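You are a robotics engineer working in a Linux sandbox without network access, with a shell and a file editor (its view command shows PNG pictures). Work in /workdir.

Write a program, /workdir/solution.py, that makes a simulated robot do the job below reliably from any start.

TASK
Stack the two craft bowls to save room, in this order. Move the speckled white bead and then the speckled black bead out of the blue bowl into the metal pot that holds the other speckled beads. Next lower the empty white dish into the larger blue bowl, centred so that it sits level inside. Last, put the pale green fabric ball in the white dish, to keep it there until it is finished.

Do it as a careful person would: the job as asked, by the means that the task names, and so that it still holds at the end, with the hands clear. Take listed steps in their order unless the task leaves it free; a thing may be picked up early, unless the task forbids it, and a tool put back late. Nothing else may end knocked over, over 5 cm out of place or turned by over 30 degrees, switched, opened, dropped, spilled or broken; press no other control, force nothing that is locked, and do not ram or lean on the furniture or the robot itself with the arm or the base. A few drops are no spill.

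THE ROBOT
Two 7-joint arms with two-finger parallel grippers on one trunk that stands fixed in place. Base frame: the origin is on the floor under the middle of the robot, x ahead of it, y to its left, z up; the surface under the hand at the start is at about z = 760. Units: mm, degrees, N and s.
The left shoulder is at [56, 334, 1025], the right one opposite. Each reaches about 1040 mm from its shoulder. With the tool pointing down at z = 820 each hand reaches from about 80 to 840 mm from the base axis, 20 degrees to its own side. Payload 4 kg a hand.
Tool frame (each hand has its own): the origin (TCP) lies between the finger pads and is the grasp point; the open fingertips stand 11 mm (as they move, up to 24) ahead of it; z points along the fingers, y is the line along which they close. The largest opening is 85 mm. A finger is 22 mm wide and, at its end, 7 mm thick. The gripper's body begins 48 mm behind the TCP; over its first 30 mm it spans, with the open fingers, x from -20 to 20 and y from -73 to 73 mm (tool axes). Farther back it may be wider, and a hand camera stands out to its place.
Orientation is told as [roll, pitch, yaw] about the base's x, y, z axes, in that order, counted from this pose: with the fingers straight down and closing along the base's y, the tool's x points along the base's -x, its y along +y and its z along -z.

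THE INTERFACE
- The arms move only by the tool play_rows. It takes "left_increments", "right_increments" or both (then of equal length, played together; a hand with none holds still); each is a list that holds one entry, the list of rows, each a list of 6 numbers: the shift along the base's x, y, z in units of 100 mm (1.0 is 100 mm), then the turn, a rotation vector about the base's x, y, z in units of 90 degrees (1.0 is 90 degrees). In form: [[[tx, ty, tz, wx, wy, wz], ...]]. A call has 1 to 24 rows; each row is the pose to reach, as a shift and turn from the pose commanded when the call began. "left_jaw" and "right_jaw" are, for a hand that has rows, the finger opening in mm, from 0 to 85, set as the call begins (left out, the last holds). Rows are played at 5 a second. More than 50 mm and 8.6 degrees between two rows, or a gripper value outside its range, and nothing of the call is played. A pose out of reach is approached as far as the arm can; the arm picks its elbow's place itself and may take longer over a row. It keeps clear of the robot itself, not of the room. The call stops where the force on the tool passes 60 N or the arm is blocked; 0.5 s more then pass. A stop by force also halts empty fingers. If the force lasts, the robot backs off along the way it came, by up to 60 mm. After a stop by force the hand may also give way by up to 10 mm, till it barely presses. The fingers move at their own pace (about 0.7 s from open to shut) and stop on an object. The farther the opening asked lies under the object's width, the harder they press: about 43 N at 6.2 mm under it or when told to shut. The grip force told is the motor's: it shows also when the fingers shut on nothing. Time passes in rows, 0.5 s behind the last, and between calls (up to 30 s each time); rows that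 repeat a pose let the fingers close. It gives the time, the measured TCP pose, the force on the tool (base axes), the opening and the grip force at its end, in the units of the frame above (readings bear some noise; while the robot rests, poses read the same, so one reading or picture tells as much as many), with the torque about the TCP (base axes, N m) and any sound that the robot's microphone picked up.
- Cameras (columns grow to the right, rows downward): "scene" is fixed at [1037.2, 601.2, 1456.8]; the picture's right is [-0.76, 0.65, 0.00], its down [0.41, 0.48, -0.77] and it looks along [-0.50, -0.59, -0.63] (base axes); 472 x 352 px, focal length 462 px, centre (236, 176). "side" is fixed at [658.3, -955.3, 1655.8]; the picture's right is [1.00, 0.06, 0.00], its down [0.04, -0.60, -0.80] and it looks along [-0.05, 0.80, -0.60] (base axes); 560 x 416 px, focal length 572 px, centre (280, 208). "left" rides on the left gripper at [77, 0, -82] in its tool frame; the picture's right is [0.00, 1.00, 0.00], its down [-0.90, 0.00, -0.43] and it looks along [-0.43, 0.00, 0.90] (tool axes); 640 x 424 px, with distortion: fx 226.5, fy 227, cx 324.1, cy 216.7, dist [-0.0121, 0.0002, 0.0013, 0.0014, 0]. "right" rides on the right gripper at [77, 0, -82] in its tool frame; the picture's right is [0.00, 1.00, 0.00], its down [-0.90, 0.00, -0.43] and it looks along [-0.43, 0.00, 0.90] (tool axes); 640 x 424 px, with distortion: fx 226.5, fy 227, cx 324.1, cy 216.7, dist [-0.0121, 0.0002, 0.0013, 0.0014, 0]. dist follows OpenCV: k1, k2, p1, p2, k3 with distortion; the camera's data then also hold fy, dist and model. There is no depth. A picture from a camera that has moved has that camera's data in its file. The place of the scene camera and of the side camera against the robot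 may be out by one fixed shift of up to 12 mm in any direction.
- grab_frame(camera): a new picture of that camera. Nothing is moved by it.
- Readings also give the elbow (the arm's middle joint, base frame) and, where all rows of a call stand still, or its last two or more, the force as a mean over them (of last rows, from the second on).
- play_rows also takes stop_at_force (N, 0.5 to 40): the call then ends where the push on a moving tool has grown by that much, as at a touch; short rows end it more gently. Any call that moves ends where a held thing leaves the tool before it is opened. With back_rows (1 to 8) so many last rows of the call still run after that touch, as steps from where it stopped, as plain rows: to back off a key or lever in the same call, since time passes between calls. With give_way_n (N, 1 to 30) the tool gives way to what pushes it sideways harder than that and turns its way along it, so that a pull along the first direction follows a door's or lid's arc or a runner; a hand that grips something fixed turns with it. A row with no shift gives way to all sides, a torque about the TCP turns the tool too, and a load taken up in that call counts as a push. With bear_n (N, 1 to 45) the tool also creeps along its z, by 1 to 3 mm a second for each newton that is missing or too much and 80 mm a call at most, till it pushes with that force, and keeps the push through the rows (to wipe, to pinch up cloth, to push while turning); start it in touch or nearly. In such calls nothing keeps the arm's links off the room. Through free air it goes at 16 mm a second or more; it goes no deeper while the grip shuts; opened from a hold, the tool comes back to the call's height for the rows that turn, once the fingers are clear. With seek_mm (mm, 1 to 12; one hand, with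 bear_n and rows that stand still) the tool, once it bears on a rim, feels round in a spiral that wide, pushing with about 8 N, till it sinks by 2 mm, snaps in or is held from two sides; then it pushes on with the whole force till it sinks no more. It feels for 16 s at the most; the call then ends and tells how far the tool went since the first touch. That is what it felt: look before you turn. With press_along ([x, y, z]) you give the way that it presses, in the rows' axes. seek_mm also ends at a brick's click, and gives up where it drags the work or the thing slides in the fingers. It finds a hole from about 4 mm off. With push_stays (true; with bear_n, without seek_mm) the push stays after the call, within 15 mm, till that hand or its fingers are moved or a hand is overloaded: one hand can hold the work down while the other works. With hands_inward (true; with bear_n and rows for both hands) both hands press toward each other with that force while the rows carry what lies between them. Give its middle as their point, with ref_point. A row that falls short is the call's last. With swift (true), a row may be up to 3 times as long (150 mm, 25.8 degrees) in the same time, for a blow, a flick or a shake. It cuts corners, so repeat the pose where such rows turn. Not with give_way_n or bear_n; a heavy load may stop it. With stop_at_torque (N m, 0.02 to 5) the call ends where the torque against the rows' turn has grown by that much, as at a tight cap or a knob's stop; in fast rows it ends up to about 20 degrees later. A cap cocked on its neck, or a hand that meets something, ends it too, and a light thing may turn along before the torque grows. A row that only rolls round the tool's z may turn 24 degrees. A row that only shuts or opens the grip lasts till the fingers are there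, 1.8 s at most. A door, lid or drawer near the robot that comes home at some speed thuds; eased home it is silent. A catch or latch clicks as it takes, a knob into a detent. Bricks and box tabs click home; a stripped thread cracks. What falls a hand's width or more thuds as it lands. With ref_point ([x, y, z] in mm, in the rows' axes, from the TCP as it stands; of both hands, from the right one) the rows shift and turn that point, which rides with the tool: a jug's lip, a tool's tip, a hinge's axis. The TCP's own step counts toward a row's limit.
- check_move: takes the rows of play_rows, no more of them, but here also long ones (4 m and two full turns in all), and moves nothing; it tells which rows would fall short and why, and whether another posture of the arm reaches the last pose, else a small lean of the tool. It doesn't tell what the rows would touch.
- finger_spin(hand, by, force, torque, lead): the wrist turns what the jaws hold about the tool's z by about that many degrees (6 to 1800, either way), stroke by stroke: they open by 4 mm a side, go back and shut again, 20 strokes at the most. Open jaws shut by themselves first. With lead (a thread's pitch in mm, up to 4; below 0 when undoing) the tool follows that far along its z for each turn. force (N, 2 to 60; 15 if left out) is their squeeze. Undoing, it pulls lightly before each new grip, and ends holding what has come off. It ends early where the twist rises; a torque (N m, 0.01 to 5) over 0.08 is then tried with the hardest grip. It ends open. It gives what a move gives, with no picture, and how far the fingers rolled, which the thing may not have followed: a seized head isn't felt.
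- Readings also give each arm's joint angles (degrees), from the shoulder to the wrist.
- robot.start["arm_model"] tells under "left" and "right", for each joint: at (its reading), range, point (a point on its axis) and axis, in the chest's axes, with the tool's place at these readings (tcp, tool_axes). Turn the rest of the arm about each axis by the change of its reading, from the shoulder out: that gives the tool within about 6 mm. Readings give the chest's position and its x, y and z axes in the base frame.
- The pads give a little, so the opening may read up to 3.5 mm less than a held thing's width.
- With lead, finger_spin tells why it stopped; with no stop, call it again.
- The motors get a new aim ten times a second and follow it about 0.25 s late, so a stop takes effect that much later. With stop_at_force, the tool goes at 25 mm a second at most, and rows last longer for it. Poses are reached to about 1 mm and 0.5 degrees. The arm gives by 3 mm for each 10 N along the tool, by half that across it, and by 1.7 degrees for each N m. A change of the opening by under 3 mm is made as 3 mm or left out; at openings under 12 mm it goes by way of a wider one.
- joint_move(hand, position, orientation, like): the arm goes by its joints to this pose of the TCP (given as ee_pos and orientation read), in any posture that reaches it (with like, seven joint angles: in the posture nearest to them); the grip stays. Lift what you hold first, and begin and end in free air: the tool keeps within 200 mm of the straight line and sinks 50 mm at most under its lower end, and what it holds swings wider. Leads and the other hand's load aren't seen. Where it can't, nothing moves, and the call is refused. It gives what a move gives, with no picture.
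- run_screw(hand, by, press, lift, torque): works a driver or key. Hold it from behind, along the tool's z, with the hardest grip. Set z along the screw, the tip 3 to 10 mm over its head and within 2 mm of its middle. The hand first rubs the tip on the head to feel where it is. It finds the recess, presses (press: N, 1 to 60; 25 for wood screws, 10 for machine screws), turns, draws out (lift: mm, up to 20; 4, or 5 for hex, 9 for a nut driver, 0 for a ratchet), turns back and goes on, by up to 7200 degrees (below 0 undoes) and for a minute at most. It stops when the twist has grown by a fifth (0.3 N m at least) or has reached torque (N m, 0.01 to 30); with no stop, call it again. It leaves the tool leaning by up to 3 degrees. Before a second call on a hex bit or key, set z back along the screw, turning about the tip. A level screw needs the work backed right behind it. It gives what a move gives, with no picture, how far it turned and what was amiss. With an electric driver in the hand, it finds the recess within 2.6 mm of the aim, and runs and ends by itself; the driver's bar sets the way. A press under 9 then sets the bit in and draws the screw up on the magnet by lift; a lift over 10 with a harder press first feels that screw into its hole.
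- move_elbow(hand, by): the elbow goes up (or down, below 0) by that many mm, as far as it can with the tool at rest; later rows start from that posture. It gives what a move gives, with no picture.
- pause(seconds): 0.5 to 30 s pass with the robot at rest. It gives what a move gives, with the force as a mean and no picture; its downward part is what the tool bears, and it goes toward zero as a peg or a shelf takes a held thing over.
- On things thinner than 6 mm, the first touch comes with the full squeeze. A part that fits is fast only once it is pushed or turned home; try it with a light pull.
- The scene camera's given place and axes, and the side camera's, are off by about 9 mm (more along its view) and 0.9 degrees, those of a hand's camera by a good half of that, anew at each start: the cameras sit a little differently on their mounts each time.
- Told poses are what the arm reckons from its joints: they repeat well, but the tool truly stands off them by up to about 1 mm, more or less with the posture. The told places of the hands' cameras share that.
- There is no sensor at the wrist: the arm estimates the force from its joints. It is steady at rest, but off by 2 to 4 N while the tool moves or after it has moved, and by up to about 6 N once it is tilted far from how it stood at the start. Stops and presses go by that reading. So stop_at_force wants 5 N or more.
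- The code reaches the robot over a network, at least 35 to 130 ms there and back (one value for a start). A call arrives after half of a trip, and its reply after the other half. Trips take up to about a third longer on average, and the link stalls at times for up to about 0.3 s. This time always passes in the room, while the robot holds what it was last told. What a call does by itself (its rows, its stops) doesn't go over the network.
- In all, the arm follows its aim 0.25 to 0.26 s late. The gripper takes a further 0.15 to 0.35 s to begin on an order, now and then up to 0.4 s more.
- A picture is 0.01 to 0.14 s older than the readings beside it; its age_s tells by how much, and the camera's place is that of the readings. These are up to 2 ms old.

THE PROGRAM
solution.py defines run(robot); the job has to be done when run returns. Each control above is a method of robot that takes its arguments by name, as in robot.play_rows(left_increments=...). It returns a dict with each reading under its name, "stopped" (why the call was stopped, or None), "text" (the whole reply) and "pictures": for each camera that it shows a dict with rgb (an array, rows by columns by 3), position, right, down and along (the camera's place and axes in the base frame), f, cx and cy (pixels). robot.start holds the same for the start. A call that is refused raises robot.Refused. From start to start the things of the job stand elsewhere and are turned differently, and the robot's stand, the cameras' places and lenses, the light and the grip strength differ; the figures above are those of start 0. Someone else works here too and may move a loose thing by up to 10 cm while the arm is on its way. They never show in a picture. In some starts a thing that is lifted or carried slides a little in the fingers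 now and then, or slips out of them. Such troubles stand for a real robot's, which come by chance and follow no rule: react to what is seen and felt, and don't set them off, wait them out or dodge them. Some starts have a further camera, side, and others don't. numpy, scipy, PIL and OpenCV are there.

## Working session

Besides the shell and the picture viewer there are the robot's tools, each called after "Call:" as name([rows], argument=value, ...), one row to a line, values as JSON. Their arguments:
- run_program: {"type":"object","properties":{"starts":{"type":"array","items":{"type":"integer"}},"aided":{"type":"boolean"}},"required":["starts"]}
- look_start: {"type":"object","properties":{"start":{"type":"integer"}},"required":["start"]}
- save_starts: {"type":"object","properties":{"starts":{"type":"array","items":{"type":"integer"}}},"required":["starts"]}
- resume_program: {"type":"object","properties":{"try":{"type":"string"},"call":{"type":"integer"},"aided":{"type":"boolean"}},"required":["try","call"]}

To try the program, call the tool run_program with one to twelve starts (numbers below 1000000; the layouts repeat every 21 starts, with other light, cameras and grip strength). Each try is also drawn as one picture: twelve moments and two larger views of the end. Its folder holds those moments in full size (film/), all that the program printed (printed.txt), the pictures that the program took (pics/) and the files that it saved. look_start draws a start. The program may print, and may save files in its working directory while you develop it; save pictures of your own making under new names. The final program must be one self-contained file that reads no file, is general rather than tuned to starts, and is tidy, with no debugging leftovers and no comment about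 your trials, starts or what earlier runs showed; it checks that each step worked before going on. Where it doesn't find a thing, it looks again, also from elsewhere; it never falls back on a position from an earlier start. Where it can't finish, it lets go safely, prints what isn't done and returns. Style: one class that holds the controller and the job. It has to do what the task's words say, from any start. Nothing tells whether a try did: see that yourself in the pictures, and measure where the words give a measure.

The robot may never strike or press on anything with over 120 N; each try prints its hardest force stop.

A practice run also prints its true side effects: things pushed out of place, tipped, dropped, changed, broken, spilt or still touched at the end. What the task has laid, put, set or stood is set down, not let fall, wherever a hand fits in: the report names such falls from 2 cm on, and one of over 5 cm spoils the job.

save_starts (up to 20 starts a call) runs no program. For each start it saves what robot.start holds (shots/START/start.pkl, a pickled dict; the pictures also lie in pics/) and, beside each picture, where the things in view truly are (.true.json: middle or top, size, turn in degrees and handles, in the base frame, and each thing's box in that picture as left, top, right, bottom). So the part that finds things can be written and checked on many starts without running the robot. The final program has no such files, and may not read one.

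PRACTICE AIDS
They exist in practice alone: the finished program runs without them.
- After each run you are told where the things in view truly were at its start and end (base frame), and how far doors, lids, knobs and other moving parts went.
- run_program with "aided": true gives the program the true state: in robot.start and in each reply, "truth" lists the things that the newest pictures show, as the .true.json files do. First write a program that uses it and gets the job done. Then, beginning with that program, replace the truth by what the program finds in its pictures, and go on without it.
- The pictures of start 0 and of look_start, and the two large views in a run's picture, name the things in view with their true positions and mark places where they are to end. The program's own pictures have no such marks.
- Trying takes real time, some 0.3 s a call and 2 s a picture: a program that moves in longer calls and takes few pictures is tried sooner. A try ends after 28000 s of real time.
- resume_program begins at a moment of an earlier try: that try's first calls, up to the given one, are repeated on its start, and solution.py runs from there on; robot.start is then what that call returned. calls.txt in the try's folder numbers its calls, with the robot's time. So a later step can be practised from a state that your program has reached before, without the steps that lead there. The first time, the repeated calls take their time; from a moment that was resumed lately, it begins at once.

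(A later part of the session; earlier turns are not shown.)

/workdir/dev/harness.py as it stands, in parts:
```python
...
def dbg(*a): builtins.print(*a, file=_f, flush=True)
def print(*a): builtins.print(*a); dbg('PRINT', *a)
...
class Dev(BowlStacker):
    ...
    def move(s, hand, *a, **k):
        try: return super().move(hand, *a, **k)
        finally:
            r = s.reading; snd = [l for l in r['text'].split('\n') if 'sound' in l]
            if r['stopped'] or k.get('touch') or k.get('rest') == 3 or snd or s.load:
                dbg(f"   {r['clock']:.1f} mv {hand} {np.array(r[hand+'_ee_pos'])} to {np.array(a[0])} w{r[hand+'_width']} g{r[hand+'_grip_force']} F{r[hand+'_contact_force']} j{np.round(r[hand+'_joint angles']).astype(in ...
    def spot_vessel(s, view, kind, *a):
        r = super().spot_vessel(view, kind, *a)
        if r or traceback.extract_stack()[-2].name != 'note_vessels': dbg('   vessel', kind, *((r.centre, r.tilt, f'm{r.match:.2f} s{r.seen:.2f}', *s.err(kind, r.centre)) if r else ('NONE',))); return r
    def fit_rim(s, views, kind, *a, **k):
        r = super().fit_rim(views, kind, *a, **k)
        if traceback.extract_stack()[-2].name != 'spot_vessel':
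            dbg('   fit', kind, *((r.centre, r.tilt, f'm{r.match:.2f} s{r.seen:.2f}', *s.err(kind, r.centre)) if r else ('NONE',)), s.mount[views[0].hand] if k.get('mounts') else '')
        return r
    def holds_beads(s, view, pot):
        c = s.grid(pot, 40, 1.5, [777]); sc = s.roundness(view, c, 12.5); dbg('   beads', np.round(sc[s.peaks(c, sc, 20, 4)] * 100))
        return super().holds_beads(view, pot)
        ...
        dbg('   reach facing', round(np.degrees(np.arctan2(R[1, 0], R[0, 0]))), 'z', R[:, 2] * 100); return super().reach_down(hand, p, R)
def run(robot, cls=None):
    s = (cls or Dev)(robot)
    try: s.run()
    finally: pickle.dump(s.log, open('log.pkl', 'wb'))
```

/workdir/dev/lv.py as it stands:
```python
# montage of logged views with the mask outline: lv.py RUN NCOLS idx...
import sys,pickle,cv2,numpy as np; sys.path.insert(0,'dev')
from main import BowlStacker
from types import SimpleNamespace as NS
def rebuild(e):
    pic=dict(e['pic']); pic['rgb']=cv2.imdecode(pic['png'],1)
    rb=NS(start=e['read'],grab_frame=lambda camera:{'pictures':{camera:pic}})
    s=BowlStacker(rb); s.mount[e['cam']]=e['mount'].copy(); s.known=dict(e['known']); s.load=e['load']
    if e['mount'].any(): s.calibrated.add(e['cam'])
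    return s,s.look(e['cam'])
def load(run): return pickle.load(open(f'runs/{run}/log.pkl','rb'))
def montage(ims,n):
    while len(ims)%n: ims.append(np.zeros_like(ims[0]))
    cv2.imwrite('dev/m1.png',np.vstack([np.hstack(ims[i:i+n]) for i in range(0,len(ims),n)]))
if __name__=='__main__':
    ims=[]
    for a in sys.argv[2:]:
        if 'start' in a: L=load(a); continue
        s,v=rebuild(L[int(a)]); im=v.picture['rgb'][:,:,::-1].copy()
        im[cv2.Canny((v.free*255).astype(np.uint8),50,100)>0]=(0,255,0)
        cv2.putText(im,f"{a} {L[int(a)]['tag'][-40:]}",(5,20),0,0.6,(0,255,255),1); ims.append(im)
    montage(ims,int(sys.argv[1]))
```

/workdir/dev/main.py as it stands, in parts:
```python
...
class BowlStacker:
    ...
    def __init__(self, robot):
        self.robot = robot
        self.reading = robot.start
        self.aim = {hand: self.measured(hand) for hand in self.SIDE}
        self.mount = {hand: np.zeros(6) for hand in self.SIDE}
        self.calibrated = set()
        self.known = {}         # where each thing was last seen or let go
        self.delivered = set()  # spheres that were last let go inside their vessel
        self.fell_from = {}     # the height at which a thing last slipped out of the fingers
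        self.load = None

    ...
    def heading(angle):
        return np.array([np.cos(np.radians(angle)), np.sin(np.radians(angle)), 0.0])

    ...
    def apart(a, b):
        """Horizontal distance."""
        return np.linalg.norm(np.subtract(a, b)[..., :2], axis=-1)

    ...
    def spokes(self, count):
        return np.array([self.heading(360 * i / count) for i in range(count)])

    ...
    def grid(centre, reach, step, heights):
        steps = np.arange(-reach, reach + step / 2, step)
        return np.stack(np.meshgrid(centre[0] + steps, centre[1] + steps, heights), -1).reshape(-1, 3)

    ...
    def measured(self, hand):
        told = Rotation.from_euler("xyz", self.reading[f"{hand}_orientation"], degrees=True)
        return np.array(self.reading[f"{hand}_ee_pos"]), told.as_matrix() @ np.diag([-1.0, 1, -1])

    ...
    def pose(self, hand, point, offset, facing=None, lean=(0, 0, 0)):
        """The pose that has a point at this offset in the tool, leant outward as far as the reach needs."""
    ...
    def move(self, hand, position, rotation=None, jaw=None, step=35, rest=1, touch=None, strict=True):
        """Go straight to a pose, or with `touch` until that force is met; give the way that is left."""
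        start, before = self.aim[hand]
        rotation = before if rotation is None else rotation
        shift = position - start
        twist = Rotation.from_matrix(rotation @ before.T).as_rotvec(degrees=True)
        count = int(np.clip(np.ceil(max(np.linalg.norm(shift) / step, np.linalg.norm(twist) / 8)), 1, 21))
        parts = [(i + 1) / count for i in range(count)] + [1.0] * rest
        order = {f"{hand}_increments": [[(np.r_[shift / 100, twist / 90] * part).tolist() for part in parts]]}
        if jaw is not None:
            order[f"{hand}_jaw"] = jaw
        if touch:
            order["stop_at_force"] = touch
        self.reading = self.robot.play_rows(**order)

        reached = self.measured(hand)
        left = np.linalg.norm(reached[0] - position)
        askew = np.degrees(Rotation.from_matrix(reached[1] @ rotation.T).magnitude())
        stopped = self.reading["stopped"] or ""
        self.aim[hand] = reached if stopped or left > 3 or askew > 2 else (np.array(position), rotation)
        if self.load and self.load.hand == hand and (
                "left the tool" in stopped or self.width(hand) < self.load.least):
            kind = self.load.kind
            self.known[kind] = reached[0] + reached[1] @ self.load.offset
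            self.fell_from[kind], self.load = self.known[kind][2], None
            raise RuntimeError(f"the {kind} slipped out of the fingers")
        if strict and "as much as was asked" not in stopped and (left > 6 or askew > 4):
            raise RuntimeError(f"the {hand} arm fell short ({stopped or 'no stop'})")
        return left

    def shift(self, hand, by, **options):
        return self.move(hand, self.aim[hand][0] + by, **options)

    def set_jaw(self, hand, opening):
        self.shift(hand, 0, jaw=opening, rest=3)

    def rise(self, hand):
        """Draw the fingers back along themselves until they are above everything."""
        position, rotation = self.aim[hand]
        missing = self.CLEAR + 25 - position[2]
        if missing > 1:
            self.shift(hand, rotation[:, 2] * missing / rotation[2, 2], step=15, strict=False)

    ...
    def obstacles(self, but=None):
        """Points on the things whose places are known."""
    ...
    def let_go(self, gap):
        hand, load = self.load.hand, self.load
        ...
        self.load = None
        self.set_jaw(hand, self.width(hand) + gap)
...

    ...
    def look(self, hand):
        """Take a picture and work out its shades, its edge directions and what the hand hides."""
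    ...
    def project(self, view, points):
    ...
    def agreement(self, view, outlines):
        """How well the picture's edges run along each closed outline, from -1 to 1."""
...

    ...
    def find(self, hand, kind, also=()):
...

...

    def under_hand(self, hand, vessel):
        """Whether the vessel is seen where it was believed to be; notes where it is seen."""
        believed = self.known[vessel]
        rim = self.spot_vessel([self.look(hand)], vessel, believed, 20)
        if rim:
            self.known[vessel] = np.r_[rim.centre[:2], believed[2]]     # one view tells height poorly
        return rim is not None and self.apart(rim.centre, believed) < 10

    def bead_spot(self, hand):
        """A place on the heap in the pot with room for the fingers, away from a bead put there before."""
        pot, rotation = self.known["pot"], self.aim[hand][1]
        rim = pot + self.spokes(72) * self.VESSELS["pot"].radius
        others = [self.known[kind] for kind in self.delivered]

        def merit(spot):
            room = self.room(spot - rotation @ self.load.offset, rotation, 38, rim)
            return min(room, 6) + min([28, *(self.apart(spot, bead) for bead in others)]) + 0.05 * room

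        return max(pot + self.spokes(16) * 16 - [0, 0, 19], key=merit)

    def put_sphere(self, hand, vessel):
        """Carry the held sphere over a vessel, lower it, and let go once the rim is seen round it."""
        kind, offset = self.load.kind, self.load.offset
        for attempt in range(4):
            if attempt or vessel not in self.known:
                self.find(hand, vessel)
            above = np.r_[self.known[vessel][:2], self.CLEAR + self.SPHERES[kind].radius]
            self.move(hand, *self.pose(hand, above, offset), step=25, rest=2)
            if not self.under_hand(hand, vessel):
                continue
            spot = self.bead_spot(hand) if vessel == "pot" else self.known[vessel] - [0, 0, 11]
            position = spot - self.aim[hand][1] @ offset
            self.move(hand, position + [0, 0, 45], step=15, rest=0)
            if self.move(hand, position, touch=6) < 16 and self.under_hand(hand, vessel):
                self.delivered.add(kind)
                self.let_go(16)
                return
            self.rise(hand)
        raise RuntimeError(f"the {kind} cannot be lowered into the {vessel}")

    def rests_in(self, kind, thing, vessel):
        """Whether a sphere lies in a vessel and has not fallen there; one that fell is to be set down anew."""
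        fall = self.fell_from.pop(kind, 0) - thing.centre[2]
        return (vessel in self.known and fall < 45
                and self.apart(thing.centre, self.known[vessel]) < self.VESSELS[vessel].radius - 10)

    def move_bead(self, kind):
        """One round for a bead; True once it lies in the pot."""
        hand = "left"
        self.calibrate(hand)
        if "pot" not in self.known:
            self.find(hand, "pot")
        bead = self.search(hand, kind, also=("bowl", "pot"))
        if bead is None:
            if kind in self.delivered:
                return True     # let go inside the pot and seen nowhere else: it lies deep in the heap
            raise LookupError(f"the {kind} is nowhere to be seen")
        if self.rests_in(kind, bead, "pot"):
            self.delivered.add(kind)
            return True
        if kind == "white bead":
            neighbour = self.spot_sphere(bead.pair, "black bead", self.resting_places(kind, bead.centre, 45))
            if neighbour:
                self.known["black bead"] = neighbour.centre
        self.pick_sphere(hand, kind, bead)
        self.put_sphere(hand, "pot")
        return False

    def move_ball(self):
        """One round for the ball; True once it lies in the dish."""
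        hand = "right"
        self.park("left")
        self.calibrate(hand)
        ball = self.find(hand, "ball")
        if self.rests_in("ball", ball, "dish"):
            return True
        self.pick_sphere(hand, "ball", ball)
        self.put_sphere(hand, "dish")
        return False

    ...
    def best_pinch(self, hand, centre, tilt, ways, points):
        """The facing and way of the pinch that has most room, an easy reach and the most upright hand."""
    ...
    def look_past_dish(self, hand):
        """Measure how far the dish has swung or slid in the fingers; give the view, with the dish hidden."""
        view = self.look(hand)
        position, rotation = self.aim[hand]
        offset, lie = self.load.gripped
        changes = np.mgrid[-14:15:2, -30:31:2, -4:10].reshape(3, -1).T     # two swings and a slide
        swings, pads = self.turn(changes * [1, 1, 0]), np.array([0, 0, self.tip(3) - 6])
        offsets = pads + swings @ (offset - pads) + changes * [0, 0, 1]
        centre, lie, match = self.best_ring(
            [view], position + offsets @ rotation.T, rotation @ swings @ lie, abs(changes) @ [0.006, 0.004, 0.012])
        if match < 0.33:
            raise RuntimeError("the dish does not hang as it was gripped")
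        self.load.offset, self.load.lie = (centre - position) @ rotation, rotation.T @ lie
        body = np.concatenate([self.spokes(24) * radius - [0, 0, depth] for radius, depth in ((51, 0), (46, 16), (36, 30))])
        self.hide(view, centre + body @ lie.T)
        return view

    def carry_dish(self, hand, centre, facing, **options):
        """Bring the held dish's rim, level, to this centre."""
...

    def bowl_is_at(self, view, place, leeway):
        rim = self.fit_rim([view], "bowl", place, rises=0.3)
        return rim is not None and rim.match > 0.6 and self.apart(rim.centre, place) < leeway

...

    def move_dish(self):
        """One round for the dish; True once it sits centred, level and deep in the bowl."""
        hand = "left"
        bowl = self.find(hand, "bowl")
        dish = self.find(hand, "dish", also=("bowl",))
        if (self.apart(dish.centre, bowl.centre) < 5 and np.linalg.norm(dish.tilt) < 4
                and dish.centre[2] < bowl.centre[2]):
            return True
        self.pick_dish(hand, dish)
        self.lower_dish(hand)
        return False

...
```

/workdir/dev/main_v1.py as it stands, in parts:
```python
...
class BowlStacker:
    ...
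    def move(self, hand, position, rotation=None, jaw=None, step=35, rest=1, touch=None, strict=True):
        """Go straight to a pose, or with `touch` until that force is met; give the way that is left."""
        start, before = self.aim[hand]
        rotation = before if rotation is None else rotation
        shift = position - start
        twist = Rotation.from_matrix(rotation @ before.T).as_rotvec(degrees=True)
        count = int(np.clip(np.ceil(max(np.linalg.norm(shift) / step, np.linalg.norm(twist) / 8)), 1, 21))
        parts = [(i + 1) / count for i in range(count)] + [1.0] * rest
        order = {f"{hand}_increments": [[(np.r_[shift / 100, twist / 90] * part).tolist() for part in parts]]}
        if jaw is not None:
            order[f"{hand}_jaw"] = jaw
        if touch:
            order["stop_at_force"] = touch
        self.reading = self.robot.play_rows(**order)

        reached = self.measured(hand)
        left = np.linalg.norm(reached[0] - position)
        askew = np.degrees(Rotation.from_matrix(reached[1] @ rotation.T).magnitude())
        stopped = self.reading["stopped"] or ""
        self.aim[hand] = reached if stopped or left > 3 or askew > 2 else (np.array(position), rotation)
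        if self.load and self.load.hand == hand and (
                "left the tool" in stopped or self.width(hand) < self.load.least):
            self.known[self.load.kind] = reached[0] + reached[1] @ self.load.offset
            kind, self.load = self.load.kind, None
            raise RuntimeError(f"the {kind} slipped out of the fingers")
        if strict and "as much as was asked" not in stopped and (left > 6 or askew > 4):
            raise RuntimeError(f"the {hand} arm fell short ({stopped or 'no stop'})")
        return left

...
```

```bash
cd /workdir && cat > dev/t13.py <<'E'
import sys,glob,numpy as np; sys.path.insert(0,'dev')
from lv import *
from scipy.spatial.transform import Rotation
np.set_printoptions(precision=0,suppress=True,linewidth=200)
for run in sorted(glob.glob('runs/'+sys.argv[1]+'*')):
    run=run[5:]; L=load(run); line=''; first=None
    for e in L:
        if e['load'] is None or e['load'].kind!='dish':
            if first is not None: line+=' | '
            first=None; continue
        T=[t for t in e['truth'] if t['name']=='sorting dish']
        if not T: continue
        R=Rotation.from_euler('xyz',e['read']['left_orientation'],degrees=True).as_matrix()@np.diag([-1.,1,-1])
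        o=(np.array(T[0]['centre'])-e['read']['left_ee_pos'])@R
        if first is None: first=o; line+=f"w{e['read']['left_width']} g{e['read']['left_grip_force']:.0f} z{o[2]:.0f}:"
        else: line+=f" {o[2]-first[2]:.0f}"
    print(run,line)
E
python3 dev/t13.py 013; python3 dev/t13.py 012
```

```text
013_start22 w4.8 g38 z44: 0 1 1 0 1 1 1 1 1 1 | w4.5 g37 z46: -0 0 4 4 4 4 7 8 8 8 | w4.8 g37 z45: 3 2 2 11 10 10 | 
013_start23 w5.2 g41 z45: 1 1 1 0 1 6 6 6 6 | w4.8 g40 z45: 2 2 9 | w5.6 g40 z44: 1 1 0 -0 0 1 0 0 0 1 | w4.8 g40 z44: -0 1 0 1 5 9 9 9 9 | w4.8 g41 z45: -0 7 7 7 7 6 6 9 9 9
013_start24 w5.9 g28 z45: -0 1 0 0 1 0 1 1 1 0 | w5.9 g28 z45: 0 -0 -0 0 0 0 0 1 -0 0 | w5.9 g28 z46: -0 0 0 0 0 -0 0 -0 -0 1 | w5.9 g28 z46: -0 0 0 0 -0 1 0 1 0 1 | w5.9 g28 z45: -0 -0 -0 -0 -1 -0 0 -0 0 -1 | w5.9 g28 z47: -0 0 -0 0 -0 0 -0 0 1 1
013_start25 w6.5 g42 z44: | w4.8 g40 z46: 0 0 1 0 0 1 0 0 1 1 | w6.0 g41 z49: 0 0 1 -0 0 1 0 1 1 0 | w6.0 g42 z45: 1 2 1 1 2 9 9 9 12 12 | w4.8 g40 z45: -0 0 5 6 6 5 5 11 11 11
013_start36 w6.4 g36 z47: 2 2 2 2 1 1 2 2 2 2 | w4.4 g34 z43: 0 1 0 -0 0 6 5 5 6 6 | w4.4 g34 z43: 1 0 0 0 -0 0 1 0 0 0 | w4.8 g34 z43: -1 0 -0 -0 1 0 0 0 6 6
012_start100 w6.3 g28 z44: 0 | 
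012_start15 w6.0 g33 z43: -1 | 
012_start16 w6.4 g44 z43: 0 | 
012_start17 w6.5 g43 z45: 1 | 
012_start19 w6.0 g25 z46: -0 | 
012_start20 w6.4 g26 z49: -0 | 
```

```bash
cd /workdir && cat > dev/t14.py <<'E'
import sys,glob,numpy as np; sys.path.insert(0,'dev')
from lv import *
np.set_printoptions(precision=2,suppress=True,linewidth=200)
def sc(s,v,kind,c,reach=7):
    g=s.grid(c,reach,1,[c[2]]); r=s.VESSELS[kind].radius-0.5
    a=s.agreement(v,s.project(v,g[:,None]+s.spokes(60)*r)); return a.max()
for run in sorted(glob.glob('runs/013*')):
    run=run[5:]; L=load(run); out={}
    for i,e in enumerate(L):
        z=e['read'][e['cam']+'_ee_pos'][2]
        if e['load'] is None or z>840: continue
        s,v=rebuild(e); kind={'dish':'bowl','ball':'dish'}.get(e['load'].kind,'pot')
        if kind=='bowl':
            s.look=lambda h:v; s.aim['left']=s.measured('left'); v=s.look_past_dish('left')
        c=s.known[kind]
        out.setdefault(kind,[]).append((sc(s,v,kind,c),max(sc(s,v,kind,c+d*r) for d in s.spokes(8) for r in (25,40,70))))
    print(run,*[f"{k} true {np.array(v)[:,0].min():.2f}-{np.array(v)[:,0].max():.2f} false {np.array(v)[:,1].max():.2f};" for k,v in out.items()])
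E
python3 dev/t14.py; python3 dev/lv.py 3 013_start22 24 25 43 013_start25 $(grep -n "" /dev/null) 2>/dev/null; grep "under_hand" runs/013_start22/dbg.txt
```

```text
013_start22 pot true 0.60-0.88 false 0.30; bowl true 0.55-0.61 false 0.20; dish true 0.78-0.78 false 0.45;
013_start23 pot true 0.70-0.94 false 0.35; bowl true 0.49-0.76 false 0.22;
013_start24 pot true 0.67-0.91 false 0.42; bowl true 0.51-0.61 false 0.24;
013_start25 pot true 0.60-0.90 false 0.33; bowl true 0.53-0.94 false 0.22;
013_start36 pot true 0.65-0.90 false 0.39; bowl true 0.53-0.62 false 0.20;
#24 85.7 move_bead/put_sphere/under_hand
#25 89.5 move_bead/put_sphere/under_hand
#32 123.5 move_bead/put_sphere/under_hand
#33 127.4 move_bead/put_sphere/under_hand
#100 402.3 move_ball/put_sphere/under_hand
#101 406.6 move_ball/put_sphere/under_hand
```

```bash
cd /workdir && python3 - <<'E'
p='dev/main.py'; s=open(p).read()
def rep(a,b,n=1):
    global s
    assert s.count(a)==n,(s.count(a),a)
    s=s.replace(a,b)
def between(a,b,new):
    global s
    i=s.index(a); j=s.index(b,i); s=s[:i]+new+s[j:]
rep('''        self.fell_from = {}     # the height at which a thing last slipped out of the fingers
''','')
rep('''            kind = self.load.kind
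            self.known[kind] = reached[0] + reached[1] @ self.load.offset
            self.fell_from[kind], self.load = self.known[kind][2], None
''','''            self.known[self.load.kind] = reached[0] + reached[1] @ self.load.offset
            kind, self.load = self.load.kind, None
''')
between('    def rests_in(','    def move_bead(','''    def lies_in(self, thing, vessel):
        return vessel in self.known and self.apart(thing.centre, self.known[vessel]) < self.VESSELS[vessel].radius - 10

''')
rep('self.rests_in(kind, bead, "pot")','self.lies_in(bead, "pot")')
rep('self.rests_in("ball", ball, "dish")','self.lies_in(ball, "dish")')
rep('''    def holds_beads(''','''    def still_there(self, view, kind):
        """Whether a picture shows a rim about where this vessel is known to be."""
        centres = self.grid(self.known[kind], 7, 1, [self.known[kind][2]])
        rings = centres[:, None] + self.spokes(60) * (self.VESSELS[kind].radius - 0.5)
        return self.agreement(view, self.project(view, rings)).max() > 0.38

    def holds_beads(''')
between('    def under_hand(','    def bead_spot(','''    def hover(self, hand, vessel):
        """Carry the held sphere over a vessel until that is seen right under it."""
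        for _ in range(4):
            believed = self.known[vessel] if vessel in self.known else self.find(hand, vessel).centre
            above = np.r_[believed[:2], self.CLEAR + self.SPHERES[self.load.kind].radius]
            self.move(hand, *self.pose(hand, above, self.load.offset), step=25, rest=2)
            rim = self.spot_vessel([self.look(hand)], vessel, believed, 30)
            if rim is None:
                self.find(hand, vessel)
                continue
            self.known[vessel] = np.r_[rim.centre[:2], believed[2]]     # one view tells height poorly
            if self.apart(rim.centre, believed) < 10:
                return
        raise RuntimeError(f"the {vessel} is not seen under the hand")

''')
between('    def put_sphere(','    def lies_in(','''    def put_sphere(self, hand, vessel):
        """Lower the held sphere into a vessel and let go; begin anew if the vessel has gone meanwhile."""
        kind = self.load.kind
        for second_try in (False, True):
            self.hover(hand, vessel)
            spot = self.bead_spot(hand) if vessel == "pot" else self.known[vessel] - [0, 0, 11]
            position = spot - self.aim[hand][1] @ self.load.offset
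            self.move(hand, position + [0, 0, 45], step=15, rest=0)
            if self.move(hand, position, touch=6) < 16 and (second_try or self.still_there(self.look(hand), vessel)):
                self.delivered.add(kind)
                self.let_go(16)
                return
            self.rise(hand)
        raise RuntimeError(f"the {kind} meets something too high up")

''')
between('    def bowl_is_at(','    def move_dish(','''    def hover_dish(self, hand):
        """Carry the dish over the bowl until that is seen right under it; give the hand's facing."""
        for _ in range(4):
            bowl = self.known["bowl"]
            facing = self.best_pinch(hand, bowl, np.zeros(3), [self.load.way], self.obstacles(but="bowl"))[0]
            self.carry_dish(hand, np.r_[bowl[:2], self.CLEAR + 26], facing, step=20, rest=2)
            view = self.look_past_dish(hand)
            rim = self.fit_rim([view], "bowl", bowl, rises=0.3)
            if rim and rim.match > 0.6 and self.apart(rim.centre, bowl) < 5:
                return facing
            rim = self.spot_vessel([view], "bowl", bowl, 130)
            if rim is None:
                break
            self.known["bowl"] = np.r_[rim.centre[:2], bowl[2]]
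        raise RuntimeError("the bowl is not seen under the dish")

    def lower_dish(self, hand):
        """Lower the held dish into the bowl and let go; begin anew if the bowl has gone meanwhile."""
        self.known.pop("dish")
        self.look_past_dish(hand)
        for second_try in (False, True):
            facing = self.hover_dish(hand)
            aside = -3 * self.heading(facing + 90 * self.load.way)      # leaves room for the outer finger
            seat = self.known["bowl"] + aside + [0, 0, 6]
            self.carry_dish(hand, seat + [0, 0, 34], facing, step=15)
            if (self.carry_dish(hand, seat, facing, touch=6) < 12
                    and (second_try or self.still_there(self.look_past_dish(hand), "bowl"))):
                self.let_go(3.5)
                return
            self.shift(hand, [0, 0, 60], step=15)
        raise RuntimeError("the dish meets something too high up")

''')
rep("np.mgrid[-14:15:2, -30:31:2, -4:10]","np.mgrid[-14:15:2, -30:31:2, -4:14]")
open(p,'w').write(s)

p='dev/harness.py'; s=open(p).read()
rep('''def run(robot, cls=None):
''','''    def still_there(s, view, kind):
        r = super().still_there(view, kind); dbg('   still', kind, r); return r
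    def drop(s, hand, opening):
        kind = s.load.kind; s.known[kind] = s.aim[hand][0] + s.aim[hand][1] @ s.load.offset; s.load = None
        s.set_jaw(hand, opening); s.set_jaw(hand, 0)
        raise RuntimeError(f'STAGED drop of the {kind} at {s.known[kind]}')
    def hover_dish(s, hand):
        if PLAN.get('dish'):
            d, ang = PLAN['dish'].pop(0); bowl = s.known['bowl']; v = s.aim[hand][0] + s.aim[hand][1] @ s.load.offset - bowl
            facing = s.best_pinch(hand, bowl, np.zeros(3), [s.load.way], s.obstacles(but='bowl'))[0]
            s.carry_dish(hand, np.r_[bowl[:2], s.CLEAR + 26] + d * s.heading(ang), facing, step=20, rest=2)
            dbg('DROP', d, ang); s.drop(hand, 30)
        if PLAN.get('bowlmoved'): s.known['bowl'] = s.known['bowl'] + np.r_[PLAN['bowlmoved'].pop(0), 0]
        return super().hover_dish(hand)
    def hover(s, hand, vessel):
        k = s.load.kind
        if PLAN.get(k):
            where, d = PLAN[k].pop(0); p = np.r_[s.known[where][:2] + d, s.CLEAR + 15]
            s.move(hand, *s.pose(hand, p, s.load.offset), step=25, rest=2); dbg('DROP', k, where, d); s.drop(hand, 50)
        if PLAN.get(vessel + 'moved'): s.known[vessel] = s.known[vessel] + np.r_[PLAN[vessel + 'moved'].pop(0), 0]
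        return super().hover(hand, vessel)
    def move_ball(s):
        return True if PLAN.get('noball') else super().move_ball()
PLAN = PLANS.get(int(os.getcwd().split('start')[-1]), {})
def run(robot, cls=None):
''')
open(p,'w').write(s)
E
cat > dev/plans.py <<'E'


PLANS = {2101+i: dict(dish=[(d, a)], noball=1) for i, (d, a) in enumerate([(22, 90), (32, 60), (42, 110), (52, 90), (62, 70), (72, 100), (82, 90), (95, 60)])}
E
cat > dev/b.sh <<'E'
cd /workdir; cat dev/main.py dev/plans.py dev/harness.py > solution.py; python3 -m py_compile solution.py
E
sh dev/b.sh
```

```text
(no output)
```

Call:
run_program(starts=[2101,2102,2103,2104,2105,2106,2107,2108], aided=true)

```text
start 2101: the program ran to its end; ended at 179 s after 119 calls; force stops 0; side effects: sorting dish was dropped, not set down; picture: runs/014_start2101/film.png
truly, at the start (base frame, mm): finished fabric bead middle [520.0, 68.0, 780.0], turned -90.0 degrees; pot of finished beads middle [676.0, 374.0, 790.0], turned -176.0 degrees; finished fabric bead middle [520.0, 32.0, 780.0], turned -90.0 degrees; sorting dish middle [483.0, 406.0, 776.0], turned 100.0 degrees; scrap bowl middle [520.0, 50.0, 782.0], turned -90.0 degrees; fabric ball middle [805.0, -170.0, 781.0], turned -90.0 degrees; bail of the pot of finished beads middle [626.0, 371.0, 822.0], turned to -0.0 degrees (shut 0.0, open 165.0); finished fabric bead middle [653.0, 391.0, 777.0], turned 84.0 degrees; finished fabric bead middle [650.0, 363.0, 777.0], turned 84.0 degrees; finished fabric bead middle [679.0, 402.0, 777.0], turned 84.0 degrees; finished fabric bead middle [676.0, 374.0, 777.0], turned 84.0 degrees; finished fabric bead middle [673.0, 346.0, 777.0], turned 84.0 degrees; finished fabric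 bead middle [702.0, 385.0, 777.0], turned 84.0 degrees; finished fabric bead middle [699.0, 357.0, 777.0], turned 84.0 degrees; craft scale tare button middle [824.0, 480.0, 779.0], slid to -0.0 (shut 0.0, open 2.0)
truly, at the end (base frame, mm): finished fabric bead middle [693.0, 372.0, 795.0], turned -9.0 degrees; pot of finished beads middle [676.0, 374.0, 790.0], turned -176.0 degrees; finished fabric bead middle [659.0, 376.0, 795.0], turned -148.0 degrees; sorting dish middle [521.0, 51.0, 783.0], turned 103.0 degrees; scrap bowl middle [520.0, 50.0, 782.0], turned -90.0 degrees; fabric ball middle [805.0, -170.0, 781.0], turned -90.0 degrees; bail of the pot of finished beads middle [626.0, 371.0, 822.0], turned to -0.0 degrees (shut 0.0, open 165.0); finished fabric bead middle [650.0, 362.0, 777.0], turned 84.0 degrees; finished fabric bead middle [653.0, 391.0, 777.0], turned 84.0 degrees; finished fabric bead middle [673.0, 346.0, 777.0], turned 84.0 degrees; finished fabric bead middle [676.0, 374.0, 777.0], turned 84.0 degrees; finished fabric bead middle [679.0, 402.0, 777.0], turned 84.0 degrees; finished fabric bead middle [698.0, 357.0, 777.0], turned 84.0 degrees; finished fabric bead middle [702.0, 386.0, 777.0], turned 84.0 degrees
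truly, parts that move: bail of the pot of finished beads turns from 0 (shut) to 165 (open) degrees: -0 at the start, -0 to -0 on the way, -0 at the end; craft scale tare button slides from 0 (shut) to 2 (open) mm: -0 at the start, -0 to -0 on the way, -0 at the end
Trying again: STAGED drop of the dish at [519.7  70.9 871. ].
The job is done.

start 2102: the program ran to its end; ended at 180 s after 119 calls; force stops 0; side effects: none; picture: runs/014_start2102/film.png
truly, at the start (base frame, mm): finished fabric bead middle [570.0, 18.0, 780.0], turned -90.0 degrees; pot of finished beads middle [898.0, 193.0, 790.0], turned 155.0 degrees; finished fabric bead middle [570.0, -18.0, 780.0], turned -90.0 degrees; sorting dish middle [553.0, 171.0, 776.0], turned 172.0 degrees; scrap bowl middle [570.0, 0.0, 782.0], turned -90.0 degrees; fabric ball middle [855.0, -220.0, 781.0], turned -90.0 degrees
truly, at the end (base frame, mm): finished fabric bead middle [912.0, 183.0, 796.0], turned -35.0 degrees; pot of finished beads middle [898.0, 193.0, 790.0], turned 155.0 degrees; finished fabric bead middle [884.0, 203.0, 795.0], turned -165.0 degrees; sorting dish middle [569.0, -3.0, 783.0], turned 179.0 degrees; scrap bowl middle [570.0, -1.0, 782.0], turned -90.0 degrees; fabric ball middle [855.0, -220.0, 781.0], turned -90.0 degrees
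truly, parts that move: bail of the pot of finished beads turns from 0 (shut) to 165 (open) degrees: -0 at the start, -0 to -0 on the way, -0 at the end; craft scale tare button slides from 0 (shut) to 2 (open) mm: -0 at the start, -0 to -0 on the way, -0 at the end
Trying again: STAGED drop of the dish at [586.8  27.4 871. ].
The job is done.

start 2103: the program ran to its end; ended at 207 s after 139 calls; force stops 0; side effects: none; picture: runs/014_start2103/film.png
truly, at the start (base frame, mm): finished fabric bead middle [570.0, 18.0, 780.0], turned -90.0 degrees; pot of finished beads middle [840.0, 260.0, 790.0], turned -170.0 degrees; finished fabric bead middle [570.0, -18.0, 780.0], turned -90.0 degrees; sorting dish middle [500.0, 156.0, 776.0], turned -141.0 degrees; scrap bowl middle [570.0, 0.0, 782.0], turned -90.0 degrees; fabric ball middle [855.0, -219.0, 781.0], turned -90.0 degrees; bail of the pot of finished beads middle [790.0, 251.0, 822.0], turned to -0.0 degrees (shut 0.0, open 165.0); finished fabric bead middle [815.0, 246.0, 777.0], turned 90.0 degrees; finished fabric bead middle [815.0, 274.0, 777.0], turned 90.0 degrees; finished fabric bead middle [840.0, 232.0, 777.0], turned 90.0 degrees; finished fabric bead middle [840.0, 260.0, 777.0], turned 90.0 degrees; finished fabric bead middle [840.0, 289.0, 777.0], turned 90.0 degrees
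truly, at the end (base frame, mm): finished fabric bead middle [856.0, 260.0, 795.0], turned -2.0 degrees; pot of finished beads middle [840.0, 260.0, 790.0], turned -170.0 degrees; finished fabric bead middle [823.0, 260.0, 795.0], turned -179.0 degrees; sorting dish middle [570.0, 0.0, 783.0], turned -137.0 degrees; scrap bowl middle [570.0, 0.0, 782.0], turned -91.0 degrees; fabric ball middle [855.0, -219.0, 781.0], turned -90.0 degrees
truly, parts that move: bail of the pot of finished beads turns from 0 (shut) to 165 (open) degrees: -0 at the start, -0 to -0 on the way, -0 at the end; craft scale tare button slides from 0 (shut) to 2 (open) mm: -0 at the start, -0 to -0 on the way, -0 at the end
Trying again: the dish slipped out of the fingers.
Trying again: STAGED drop of the dish at [554.6  39.8 871. ].
The job is done.

start 2104: the program ran to its end; ended at 238 s after 158 calls; force stops 0; side effects: none; picture: runs/014_start2104/film.png
truly, at the start (base frame, mm): finished fabric bead middle [570.0, -32.0, 780.0], turned -90.0 degrees; pot of finished beads middle [718.0, 348.0, 790.0], turned 167.0 degrees; finished fabric bead middle [570.0, -68.0, 780.0], turned -90.0 degrees; sorting dish middle [740.0, 151.0, 776.0], turned 2.0 degrees; scrap bowl middle [570.0, -50.0, 782.0], turned -90.0 degrees; fabric ball middle [855.0, -270.0, 781.0], turned -90.0 degrees; bail of the pot of finished beads middle [669.0, 360.0, 822.0], turned to -0.0 degrees (shut 0.0, open 165.0); finished fabric bead middle [690.0, 345.0, 777.0], turned 67.0 degrees; finished fabric bead middle [707.0, 322.0, 777.0], turned 67.0 degrees
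truly, at the end (base frame, mm): finished fabric bead middle [734.0, 341.0, 795.0], turned -166.0 degrees; pot of finished beads middle [718.0, 348.0, 790.0], turned 167.0 degrees; finished fabric bead middle [705.0, 341.0, 796.0], turned -156.0 degrees; sorting dish middle [572.0, -50.0, 783.0], turned -73.0 degrees; scrap bowl middle [571.0, -51.0, 782.0], turned -89.0 degrees; fabric ball middle [855.0, -270.0, 781.0], turned -90.0 degrees; bail of the pot of finished beads middle [669.0, 360.0, 822.0], turned to -0.0 degrees (shut 0.0, open 165.0); finished fabric bead middle [690.0, 345.0, 777.0], turned 67.0 degrees; finished fabric bead middle [701.0, 371.0, 777.0], turned 67.0 degrees; finished fabric bead middle [707.0, 322.0, 777.0], turned 67.0 degrees; finished fabric bead middle [718.0, 348.0, 777.0], turned 66.0 degrees
truly, parts that move: bail of the pot of finished beads turns from 0 (shut) to 165 (open) degrees: -0 at the start, -0 to -0 on the way, -0 at the end; craft scale tare button slides from 0 (shut) to 2 (open) mm: -0 at the start, -0 to -0 on the way, -0 at the end
Trying again: the fingers missed the dish.
Trying again: STAGED drop of the dish at [569.4   1.  871. ].
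The job is done.

start 2105: the program ran to its end; ended at 302 s after 195 calls; force stops 0; side effects: none; picture: runs/014_start2105/film.png
truly, at the start (base frame, mm): finished fabric bead middle [620.0, 18.0, 780.0], turned -90.0 degrees; pot of finished beads middle [889.0, 203.0, 790.0], turned 52.0 degrees; finished fabric bead middle [620.0, -18.0, 780.0], turned -90.0 degrees; sorting dish middle [600.0, 147.0, 776.0], turned 175.0 degrees; scrap bowl middle [620.0, 0.0, 782.0], turned -90.0 degrees; fabric ball middle [905.0, -220.0, 781.0], turned -90.0 degrees
truly, at the end (base frame, mm): finished fabric bead middle [905.0, 198.0, 795.0], turned 0.0 degrees; pot of finished beads middle [889.0, 203.0, 790.0], turned 52.0 degrees; finished fabric bead middle [873.0, 208.0, 795.0], turned 179.0 degrees; sorting dish middle [632.0, 85.0, 795.0], turned 169.0 degrees; scrap bowl middle [621.0, 0.0, 782.0], turned -89.0 degrees; fabric ball middle [905.0, -220.0, 781.0], turned -90.0 degrees
truly, parts that move: bail of the pot of finished beads turns from 0 (shut) to 165 (open) degrees: -0 at the start, -0 to -0 on the way, -0 at the end; craft scale tare button slides from 0 (shut) to 2 (open) mm: -0 at the start, -0 to -0 on the way, -0 at the end
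Trying again: STAGED drop of the dish at [640.9  56.4 871. ].
Giving up: the dish is nowhere to be seen.
Not done: the dish into the bowl; the ball into the dish.

start 2106: the program ran to its end; ended at 221 s after 147 calls; force stops 0; side effects: none; picture: runs/014_start2106/film.png
truly, at the start (base frame, mm): finished fabric bead middle [570.0, 68.0, 780.0], turned -90.0 degrees; pot of finished beads middle [710.0, 390.0, 790.0], turned 95.0 degrees; finished fabric bead middle [570.0, 32.0, 780.0], turned -90.0 degrees; sorting dish middle [562.0, 409.0, 776.0], turned 91.0 degrees; scrap bowl middle [570.0, 50.0, 782.0], turned -90.0 degrees; fabric ball middle [855.0, -170.0, 781.0], turned -90.0 degrees; bail of the pot of finished beads middle [705.0, 440.0, 822.0], turned to -0.0 degrees (shut 0.0, open 165.0); finished fabric bead middle [682.0, 392.0, 777.0], turned -5.0 degrees; finished fabric bead middle [694.0, 366.0, 777.0], turned -5.0 degrees; finished fabric bead middle [698.0, 416.0, 777.0], turned -5.0 degrees; finished fabric bead middle [710.0, 390.0, 777.0], turned -5.0 degrees; finished fabric bead middle [722.0, 364.0, 777.0], turned -5.0 degrees; finished fabric bead middle [726.0, 413.0, 777.0], turned -5.0 degrees; finished fabric bead middle [739.0, 387.0, 777.0], turned -5.0 degrees
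truly, at the end (base frame, mm): finished fabric bead middle [725.0, 388.0, 797.0], turned 4.0 degrees; pot of finished beads middle [710.0, 390.0, 790.0], turned 95.0 degrees; finished fabric bead middle [694.0, 384.0, 795.0], turned -147.0 degrees; sorting dish middle [571.0, 50.0, 783.0], turned 59.0 degrees; scrap bowl middle [570.0, 49.0, 782.0], turned -89.0 degrees; fabric ball middle [855.0, -170.0, 781.0], turned -90.0 degrees; bail of the pot of finished beads middle [705.0, 440.0, 822.0], turned to -0.0 degrees (shut 0.0, open 165.0); finished fabric bead middle [681.0, 393.0, 777.0], turned -5.0 degrees; finished fabric bead middle [694.0, 366.0, 777.0], turned -5.0 degrees; finished fabric bead middle [698.0, 416.0, 777.0], turned -5.0 degrees; finished fabric bead middle [710.0, 390.0, 777.0], turned -5.0 degrees
truly, parts that move: bail of the pot of finished beads turns from 0 (shut) to 165 (open) degrees: -0 at the start, -0 to -0 on the way, -0 at the end; craft scale tare button slides from 0 (shut) to 2 (open) mm: -0 at the start, -0 to -0 on the way, -0 at the end
Trying again: STAGED drop of the dish at [555.4 120.5 871. ].
The job is done.

start 2107: the program ran to its end; ended at 212 s after 147 calls; force stops 0; side effects: none; picture: runs/014_start2107/film.png
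truly, at the start (base frame, mm): finished fabric bead middle [520.0, -32.0, 780.0], turned -90.0 degrees; pot of finished beads middle [780.0, 172.0, 790.0], turned -88.0 degrees; finished fabric bead middle [520.0, -68.0, 780.0], turned -90.0 degrees; sorting dish middle [526.0, 326.0, 776.0], turned -147.0 degrees; scrap bowl middle [520.0, -50.0, 782.0], turned -90.0 degrees; fabric ball middle [805.0, -269.0, 781.0], turned -90.0 degrees; bail of the pot of finished beads middle [782.0, 121.0, 822.0], turned to -0.0 degrees (shut 0.0, open 165.0); finished fabric bead middle [752.0, 176.0, 777.0], turned 172.0 degrees
truly, at the end (base frame, mm): finished fabric bead middle [793.0, 162.0, 795.0], turned -27.0 degrees; pot of finished beads middle [780.0, 172.0, 790.0], turned -88.0 degrees; finished fabric bead middle [766.0, 181.0, 795.0], turned -173.0 degrees; sorting dish middle [517.0, -44.0, 783.0], turned -148.0 degrees; scrap bowl middle [519.0, -45.0, 782.0], turned -89.0 degrees; fabric ball middle [805.0, -269.0, 781.0], turned -90.0 degrees
truly, parts that move: bail of the pot of finished beads turns from 0 (shut) to 165 (open) degrees: -0 at the start, -0 to -0 on the way, -0 at the end; craft scale tare button slides from 0 (shut) to 2 (open) mm: -0 at the start, -0 to -0 on the way, -0 at the end
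Trying again: STAGED drop of the dish at [520.7  32.8 871. ].
The job is done.

start 2108: the program ran to its end; ended at 211 s after 143 calls; force stops 0; side effects: none; picture: runs/014_start2108/film.png
truly, at the start (base frame, mm): finished fabric bead middle [520.0, 68.0, 780.0], turned -90.0 degrees; pot of finished beads middle [678.0, 422.0, 790.0], turned 23.0 degrees; finished fabric bead middle [520.0, 32.0, 780.0], turned -90.0 degrees; sorting dish middle [471.0, 286.0, 776.0], turned -58.0 degrees; scrap bowl middle [520.0, 50.0, 782.0], turned -90.0 degrees; fabric ball middle [805.0, -170.0, 781.0], turned -90.0 degrees; finished fabric bead middle [651.0, 430.0, 777.0], turned -77.0 degrees; finished fabric bead middle [657.0, 402.0, 777.0], turned -77.0 degrees; bail of the pot of finished beads middle [725.0, 442.0, 822.0], turned to -0.0 degrees (shut 0.0, open 165.0); finished fabric bead middle [672.0, 450.0, 777.0], turned -77.0 degrees; finished fabric bead middle [678.0, 422.0, 777.0], turned -77.0 degrees; finished fabric bead middle [684.0, 394.0, 777.0], turned -77.0 degrees; finished fabric bead middle [699.0, 441.0, 777.0], turned -77.0 degrees; finished fabric bead middle [705.0, 413.0, 777.0], turned -77.0 degrees; craft scale tare button middle [824.0, 480.0, 779.0], slid to -0.0 (shut 0.0, open 2.0)
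truly, at the end (base frame, mm): finished fabric bead middle [695.0, 426.0, 795.0], turned 14.0 degrees; pot of finished beads middle [678.0, 422.0, 790.0], turned 23.0 degrees; finished fabric bead middle [662.0, 418.0, 796.0], turned -82.0 degrees; sorting dish middle [521.0, 47.0, 783.0], turned -94.0 degrees; scrap bowl middle [519.0, 47.0, 782.0], turned -90.0 degrees; fabric ball middle [805.0, -170.0, 781.0], turned -90.0 degrees; finished fabric bead middle [657.0, 402.0, 777.0], turned -77.0 degrees; finished fabric bead middle [651.0, 430.0, 777.0], turned -77.0 degrees; finished fabric bead middle [684.0, 394.0, 777.0], turned -77.0 degrees; finished fabric bead middle [678.0, 422.0, 777.0], turned -77.0 degrees; finished fabric bead middle [672.0, 450.0, 777.0], turned -77.0 degrees; bail of the pot of finished beads middle [725.0, 442.0, 822.0], turned to -0.0 degrees (shut 0.0, open 165.0); finished fabric bead middle [705.0, 413.0, 777.0], turned -77.0 degrees; finished fabric bead middle [699.0, 442.0, 777.0], turned -77.0 degrees
truly, parts that move: bail of the pot of finished beads turns from 0 (shut) to 165 (open) degrees: -0 at the start, -0 to -0 on the way, -0 at the end; craft scale tare button slides from 0 (shut) to 2 (open) mm: -0 at the start, -0 to -0 on the way, -0 at the end
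Trying again: STAGED drop of the dish at [567.8 131.3 871. ].
The job is done.
```

```bash
cd /workdir; for s in 2101 2102 2103 2104 2105 2106 2107 2108; do echo == $s; sed -n '/^DROP/,$p' runs/014_start$s/dbg.txt | grep "DROP\|T sort\|T scrap\|ring\|vessel dish" | head -6 | cut -c1-120; done; grep -A12 "^DROP" runs/014_start2105/dbg.txt | grep "^#"
```

```text
== 2101
DROP 22 90
      T sorting dish ([521.0, 51.0, 783.0], 0)
   vessel dish [520.1  49.2 796.9] [2.9 0.7 0. ] m0.91 s1.00 err [-0.9 -1.8 -1.6]
== 2102
DROP 32 60
      T sorting dish ([569.0, -3.0, 783.0], 0)
      T scrap bowl ([570.0, -1.0, 782.0], 0)
   vessel dish [570.2  -4.  796.2] [2.1 1.5 0. ] m0.91 s1.00 err [ 1.2 -1.  -2.3]
== 2103
DROP 42 110
      T sorting dish ([570.0, 0.0, 783.0], 0)
   vessel dish [568.5  -0.7 796.5] [2.5 0.1 0. ] m0.95 s1.00 err [-1.5 -0.7 -2. ]
   vessel dish [568.9   0.4 796.6] [-0.6  1.3  0. ] m0.86 s1.00 err [-1.1  0.4 -1.9]
== 2104
DROP 52 90
      T sorting dish ([560.0, 40.0, 793.0], 46)
      T scrap bowl ([571.0, -51.0, 782.0], 0)
   vessel dish NONE
   ring [558.5  45.9 803.5] [-37.   -8.1   0. ] m0.65 err [-1.5  5.9 -5. ]
   vessel dish NONE
== 2105
DROP 62 70
      T sorting dish ([632.0, 85.0, 795.0], 51)
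      T scrap bowl ([621.0, 0.0, 782.0], 0)
   vessel dish NONE
   ring [693.3  29.4 811.2] [ 14.  -60.8   0. ] m0.26 err [ 61.3 -55.6   0.7]
   vessel dish NONE
== 2106
DROP 72 100
      T sorting dish ([554.0, 138.0, 793.0], 47)
   vessel dish NONE
   ring [550.3 149.7 804. ] [-45.6  -8.6   0. ] m0.82 err [-3.7 11.7 -4.5]
   ring [549.3 148.7 806. ] [-45.6  -8.6   0. ] m0.87 err [-4.7 10.7 -2.5]
      T sorting dish ([554.0, 139.0, 861.0], 46)
== 2107
DROP 82 90
      T sorting dish ([523.0, 58.0, 776.0], 0)
      T scrap bowl ([520.0, -51.0, 782.0], 0)
   vessel dish [523.8  59.5 789.5] [-0.1  0.4  0. ] m0.82 s1.00 err [ 0.8  1.5 -2. ]
   ring [523.8  60.5 791.5] [-0.1  0.4  0. ] m0.93 err [ 0.8  2.5 -0. ]
      T sorting dish ([523.0, 60.0, 855.0], 1)
== 2108
DROP 95 60
      T sorting dish ([557.0, 149.0, 776.0], 0)
      T scrap bowl ([520.0, 48.0, 782.0], 0)
   vessel dish [557.9 148.6 790.8] [-0.   1.5  0. ] m0.79 s1.00 err [ 0.9 -0.4 -0.7]
   ring [558.9 149.6 793.8] [-0.   1.5  0. ] m0.92 err [1.9 0.6 2.3]
      T sorting dish ([557.0, 149.0, 856.0], 1)
#42 169.0 move_dish/find
#43 170.6 move_dish/find
#44 172.5 move_dish/find
#45 174.1 move_dish/find
```

```bash
cd /workdir && python3 dev/lv.py 2 014_start2105 44 45 014_start2104 $(sed -n '/^DROP/,$p' runs/014_start2104/dbg.txt | grep "^#" | sed -n '3,4p' | sed 's/#\([0-9]*\).*/\1/'); sed -n '/^DROP/,$p' runs/014_start2105/dbg.txt | grep "ring" | cut -c1-100 | head -12;  sed -n '/^DROP/,$p' runs/014_start2104/dbg.txt | grep -v "^#" | sed 's/j\[.*\]//' | cut -c1-130 | sed -n '8,26p'
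```

```text
   ring [693.3  29.4 811.2] [ 14.  -60.8   0. ] m0.26 err [ 61.3 -55.6   0.7]
   ring [765.4  56.8 823.6] [-29.5  12.9   0. ] m0.38 err [133.4 -28.2  13.1]
   ring [649.2  13.3 798.1] [-21.3  40.4   0. ] m0.32 err [ 17.2 -71.7 -12.4]
   ring [585.3  59.5 789. ] [-42.7 -51.1   0. ] m0.41 err [-46.7 -25.5 -21.5]
   ring [647.2   9.3 825.6] [-27.5  49.8   0. ] m0.72 err [ 15.2 -75.7  15.1]
   ring [635.2  95.7 806.9] [-50.3  10.3   0. ] m0.84 err [ 3.2 10.7 -3.6]
   ring [608.   10.  828.9] [-23.  -10.1   0. ] m0.74 err [-24.  -75.   18.4]
   ring [627.7  29.5 829.8] [-53.5  11.8   0. ] m0.44 err [ -4.3 -55.5  19.3]
   ring [771.8 140.3 785.1] [51.8 -0.3  0. ] m0.55 err [139.8  55.3 -25.4]
   ring [769.7  72.5 787.1] [-12.6 -56.5   0. ] m0.53 err [137.7 -12.5 -23.4]
   ring [773.   77.4 816.2] [-38.6  -5.7   0. ] m0.52 err [141.   -7.6   5.7]
   ring [622.8  18.5 834.6] [-40.5   1.9   0. ] m0.54 err [ -9.2 -66.5  24.1]
   vessel dish NONE
   ring [558.5  45.9 803.5] [-37.   -8.1   0. ] m0.65 err [-1.5  5.9 -5. ]
   vessel dish NONE
   ring [557.5  49.8 807.4] [-44.7 -10.3   0. ] m0.85 err [-2.5  9.8 -1.1]
   ring [557.5  50.8 806.4] [-44.7 -10.3   0. ] m0.92 err [-2.5 10.8 -2.1]
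   reach facing 18 z [  4.6 -40.7 -91.2]
   210.1 mv left [570.1  24.4 853.5] to [570.2  24.  853.6] w17.6 g0.0 F[-0.8, 0.9, 0.0]  
   212.1 mv left [570.1  24.8 853.6] to [570.2  24.  853.6] w6.0 g24.1 F[-0.7, 1.7, -0.2]  
   213.1 mv left [570.4  23.8 865.8] to [570.2  24.  865.6] w6.0 g24.4 F[-2.6, 0.0, -1.6]  
   214.8 mv left [570.3  24.4 917.6] to [570.2  24.  917.1] w6.0 g24.1 F[0.8, 0.8, -1.8]  
      T sorting dish ([560.0, 39.0, 859.0], 43)
   ring [557.2  49.3 870.1] [-45.4  -8.3   0. ] m0.63 err [-2.8 10.3 -4.4]
   217.9 mv left [543.5 -97.5 884.6] to [543.5 -98.  883.9] w6.0 g23.7 F[1.1, 1.5, -2.1]  
      T sorting dish ([571.0, -51.0, 855.0], 3)
   ring [570.4 -52.2 871.9] [-0.9 -1.6  0. ] m0.77 err [-0.6 -1.2  1.4]
   fit bowl [570.7 -53.  803.7] [0. 0. 0.] m1.00 s0.49 err [-0.3 -2.   0.2] 
   219.3 mv left [545.8 -95.2 856.1] to [545.2 -95.1 855.6] w6.0 g24.1 F[-1.3, 1.5, -3.4]  
   221.4 mv left [545.2 -96.1 824.3] to [545.2 -95.1 821.6] w6.0 g24.8 F[-1.2, 1.1, 1.8]  
      T sorting dish ([572.0, -50.0, 795.0], 2)
```

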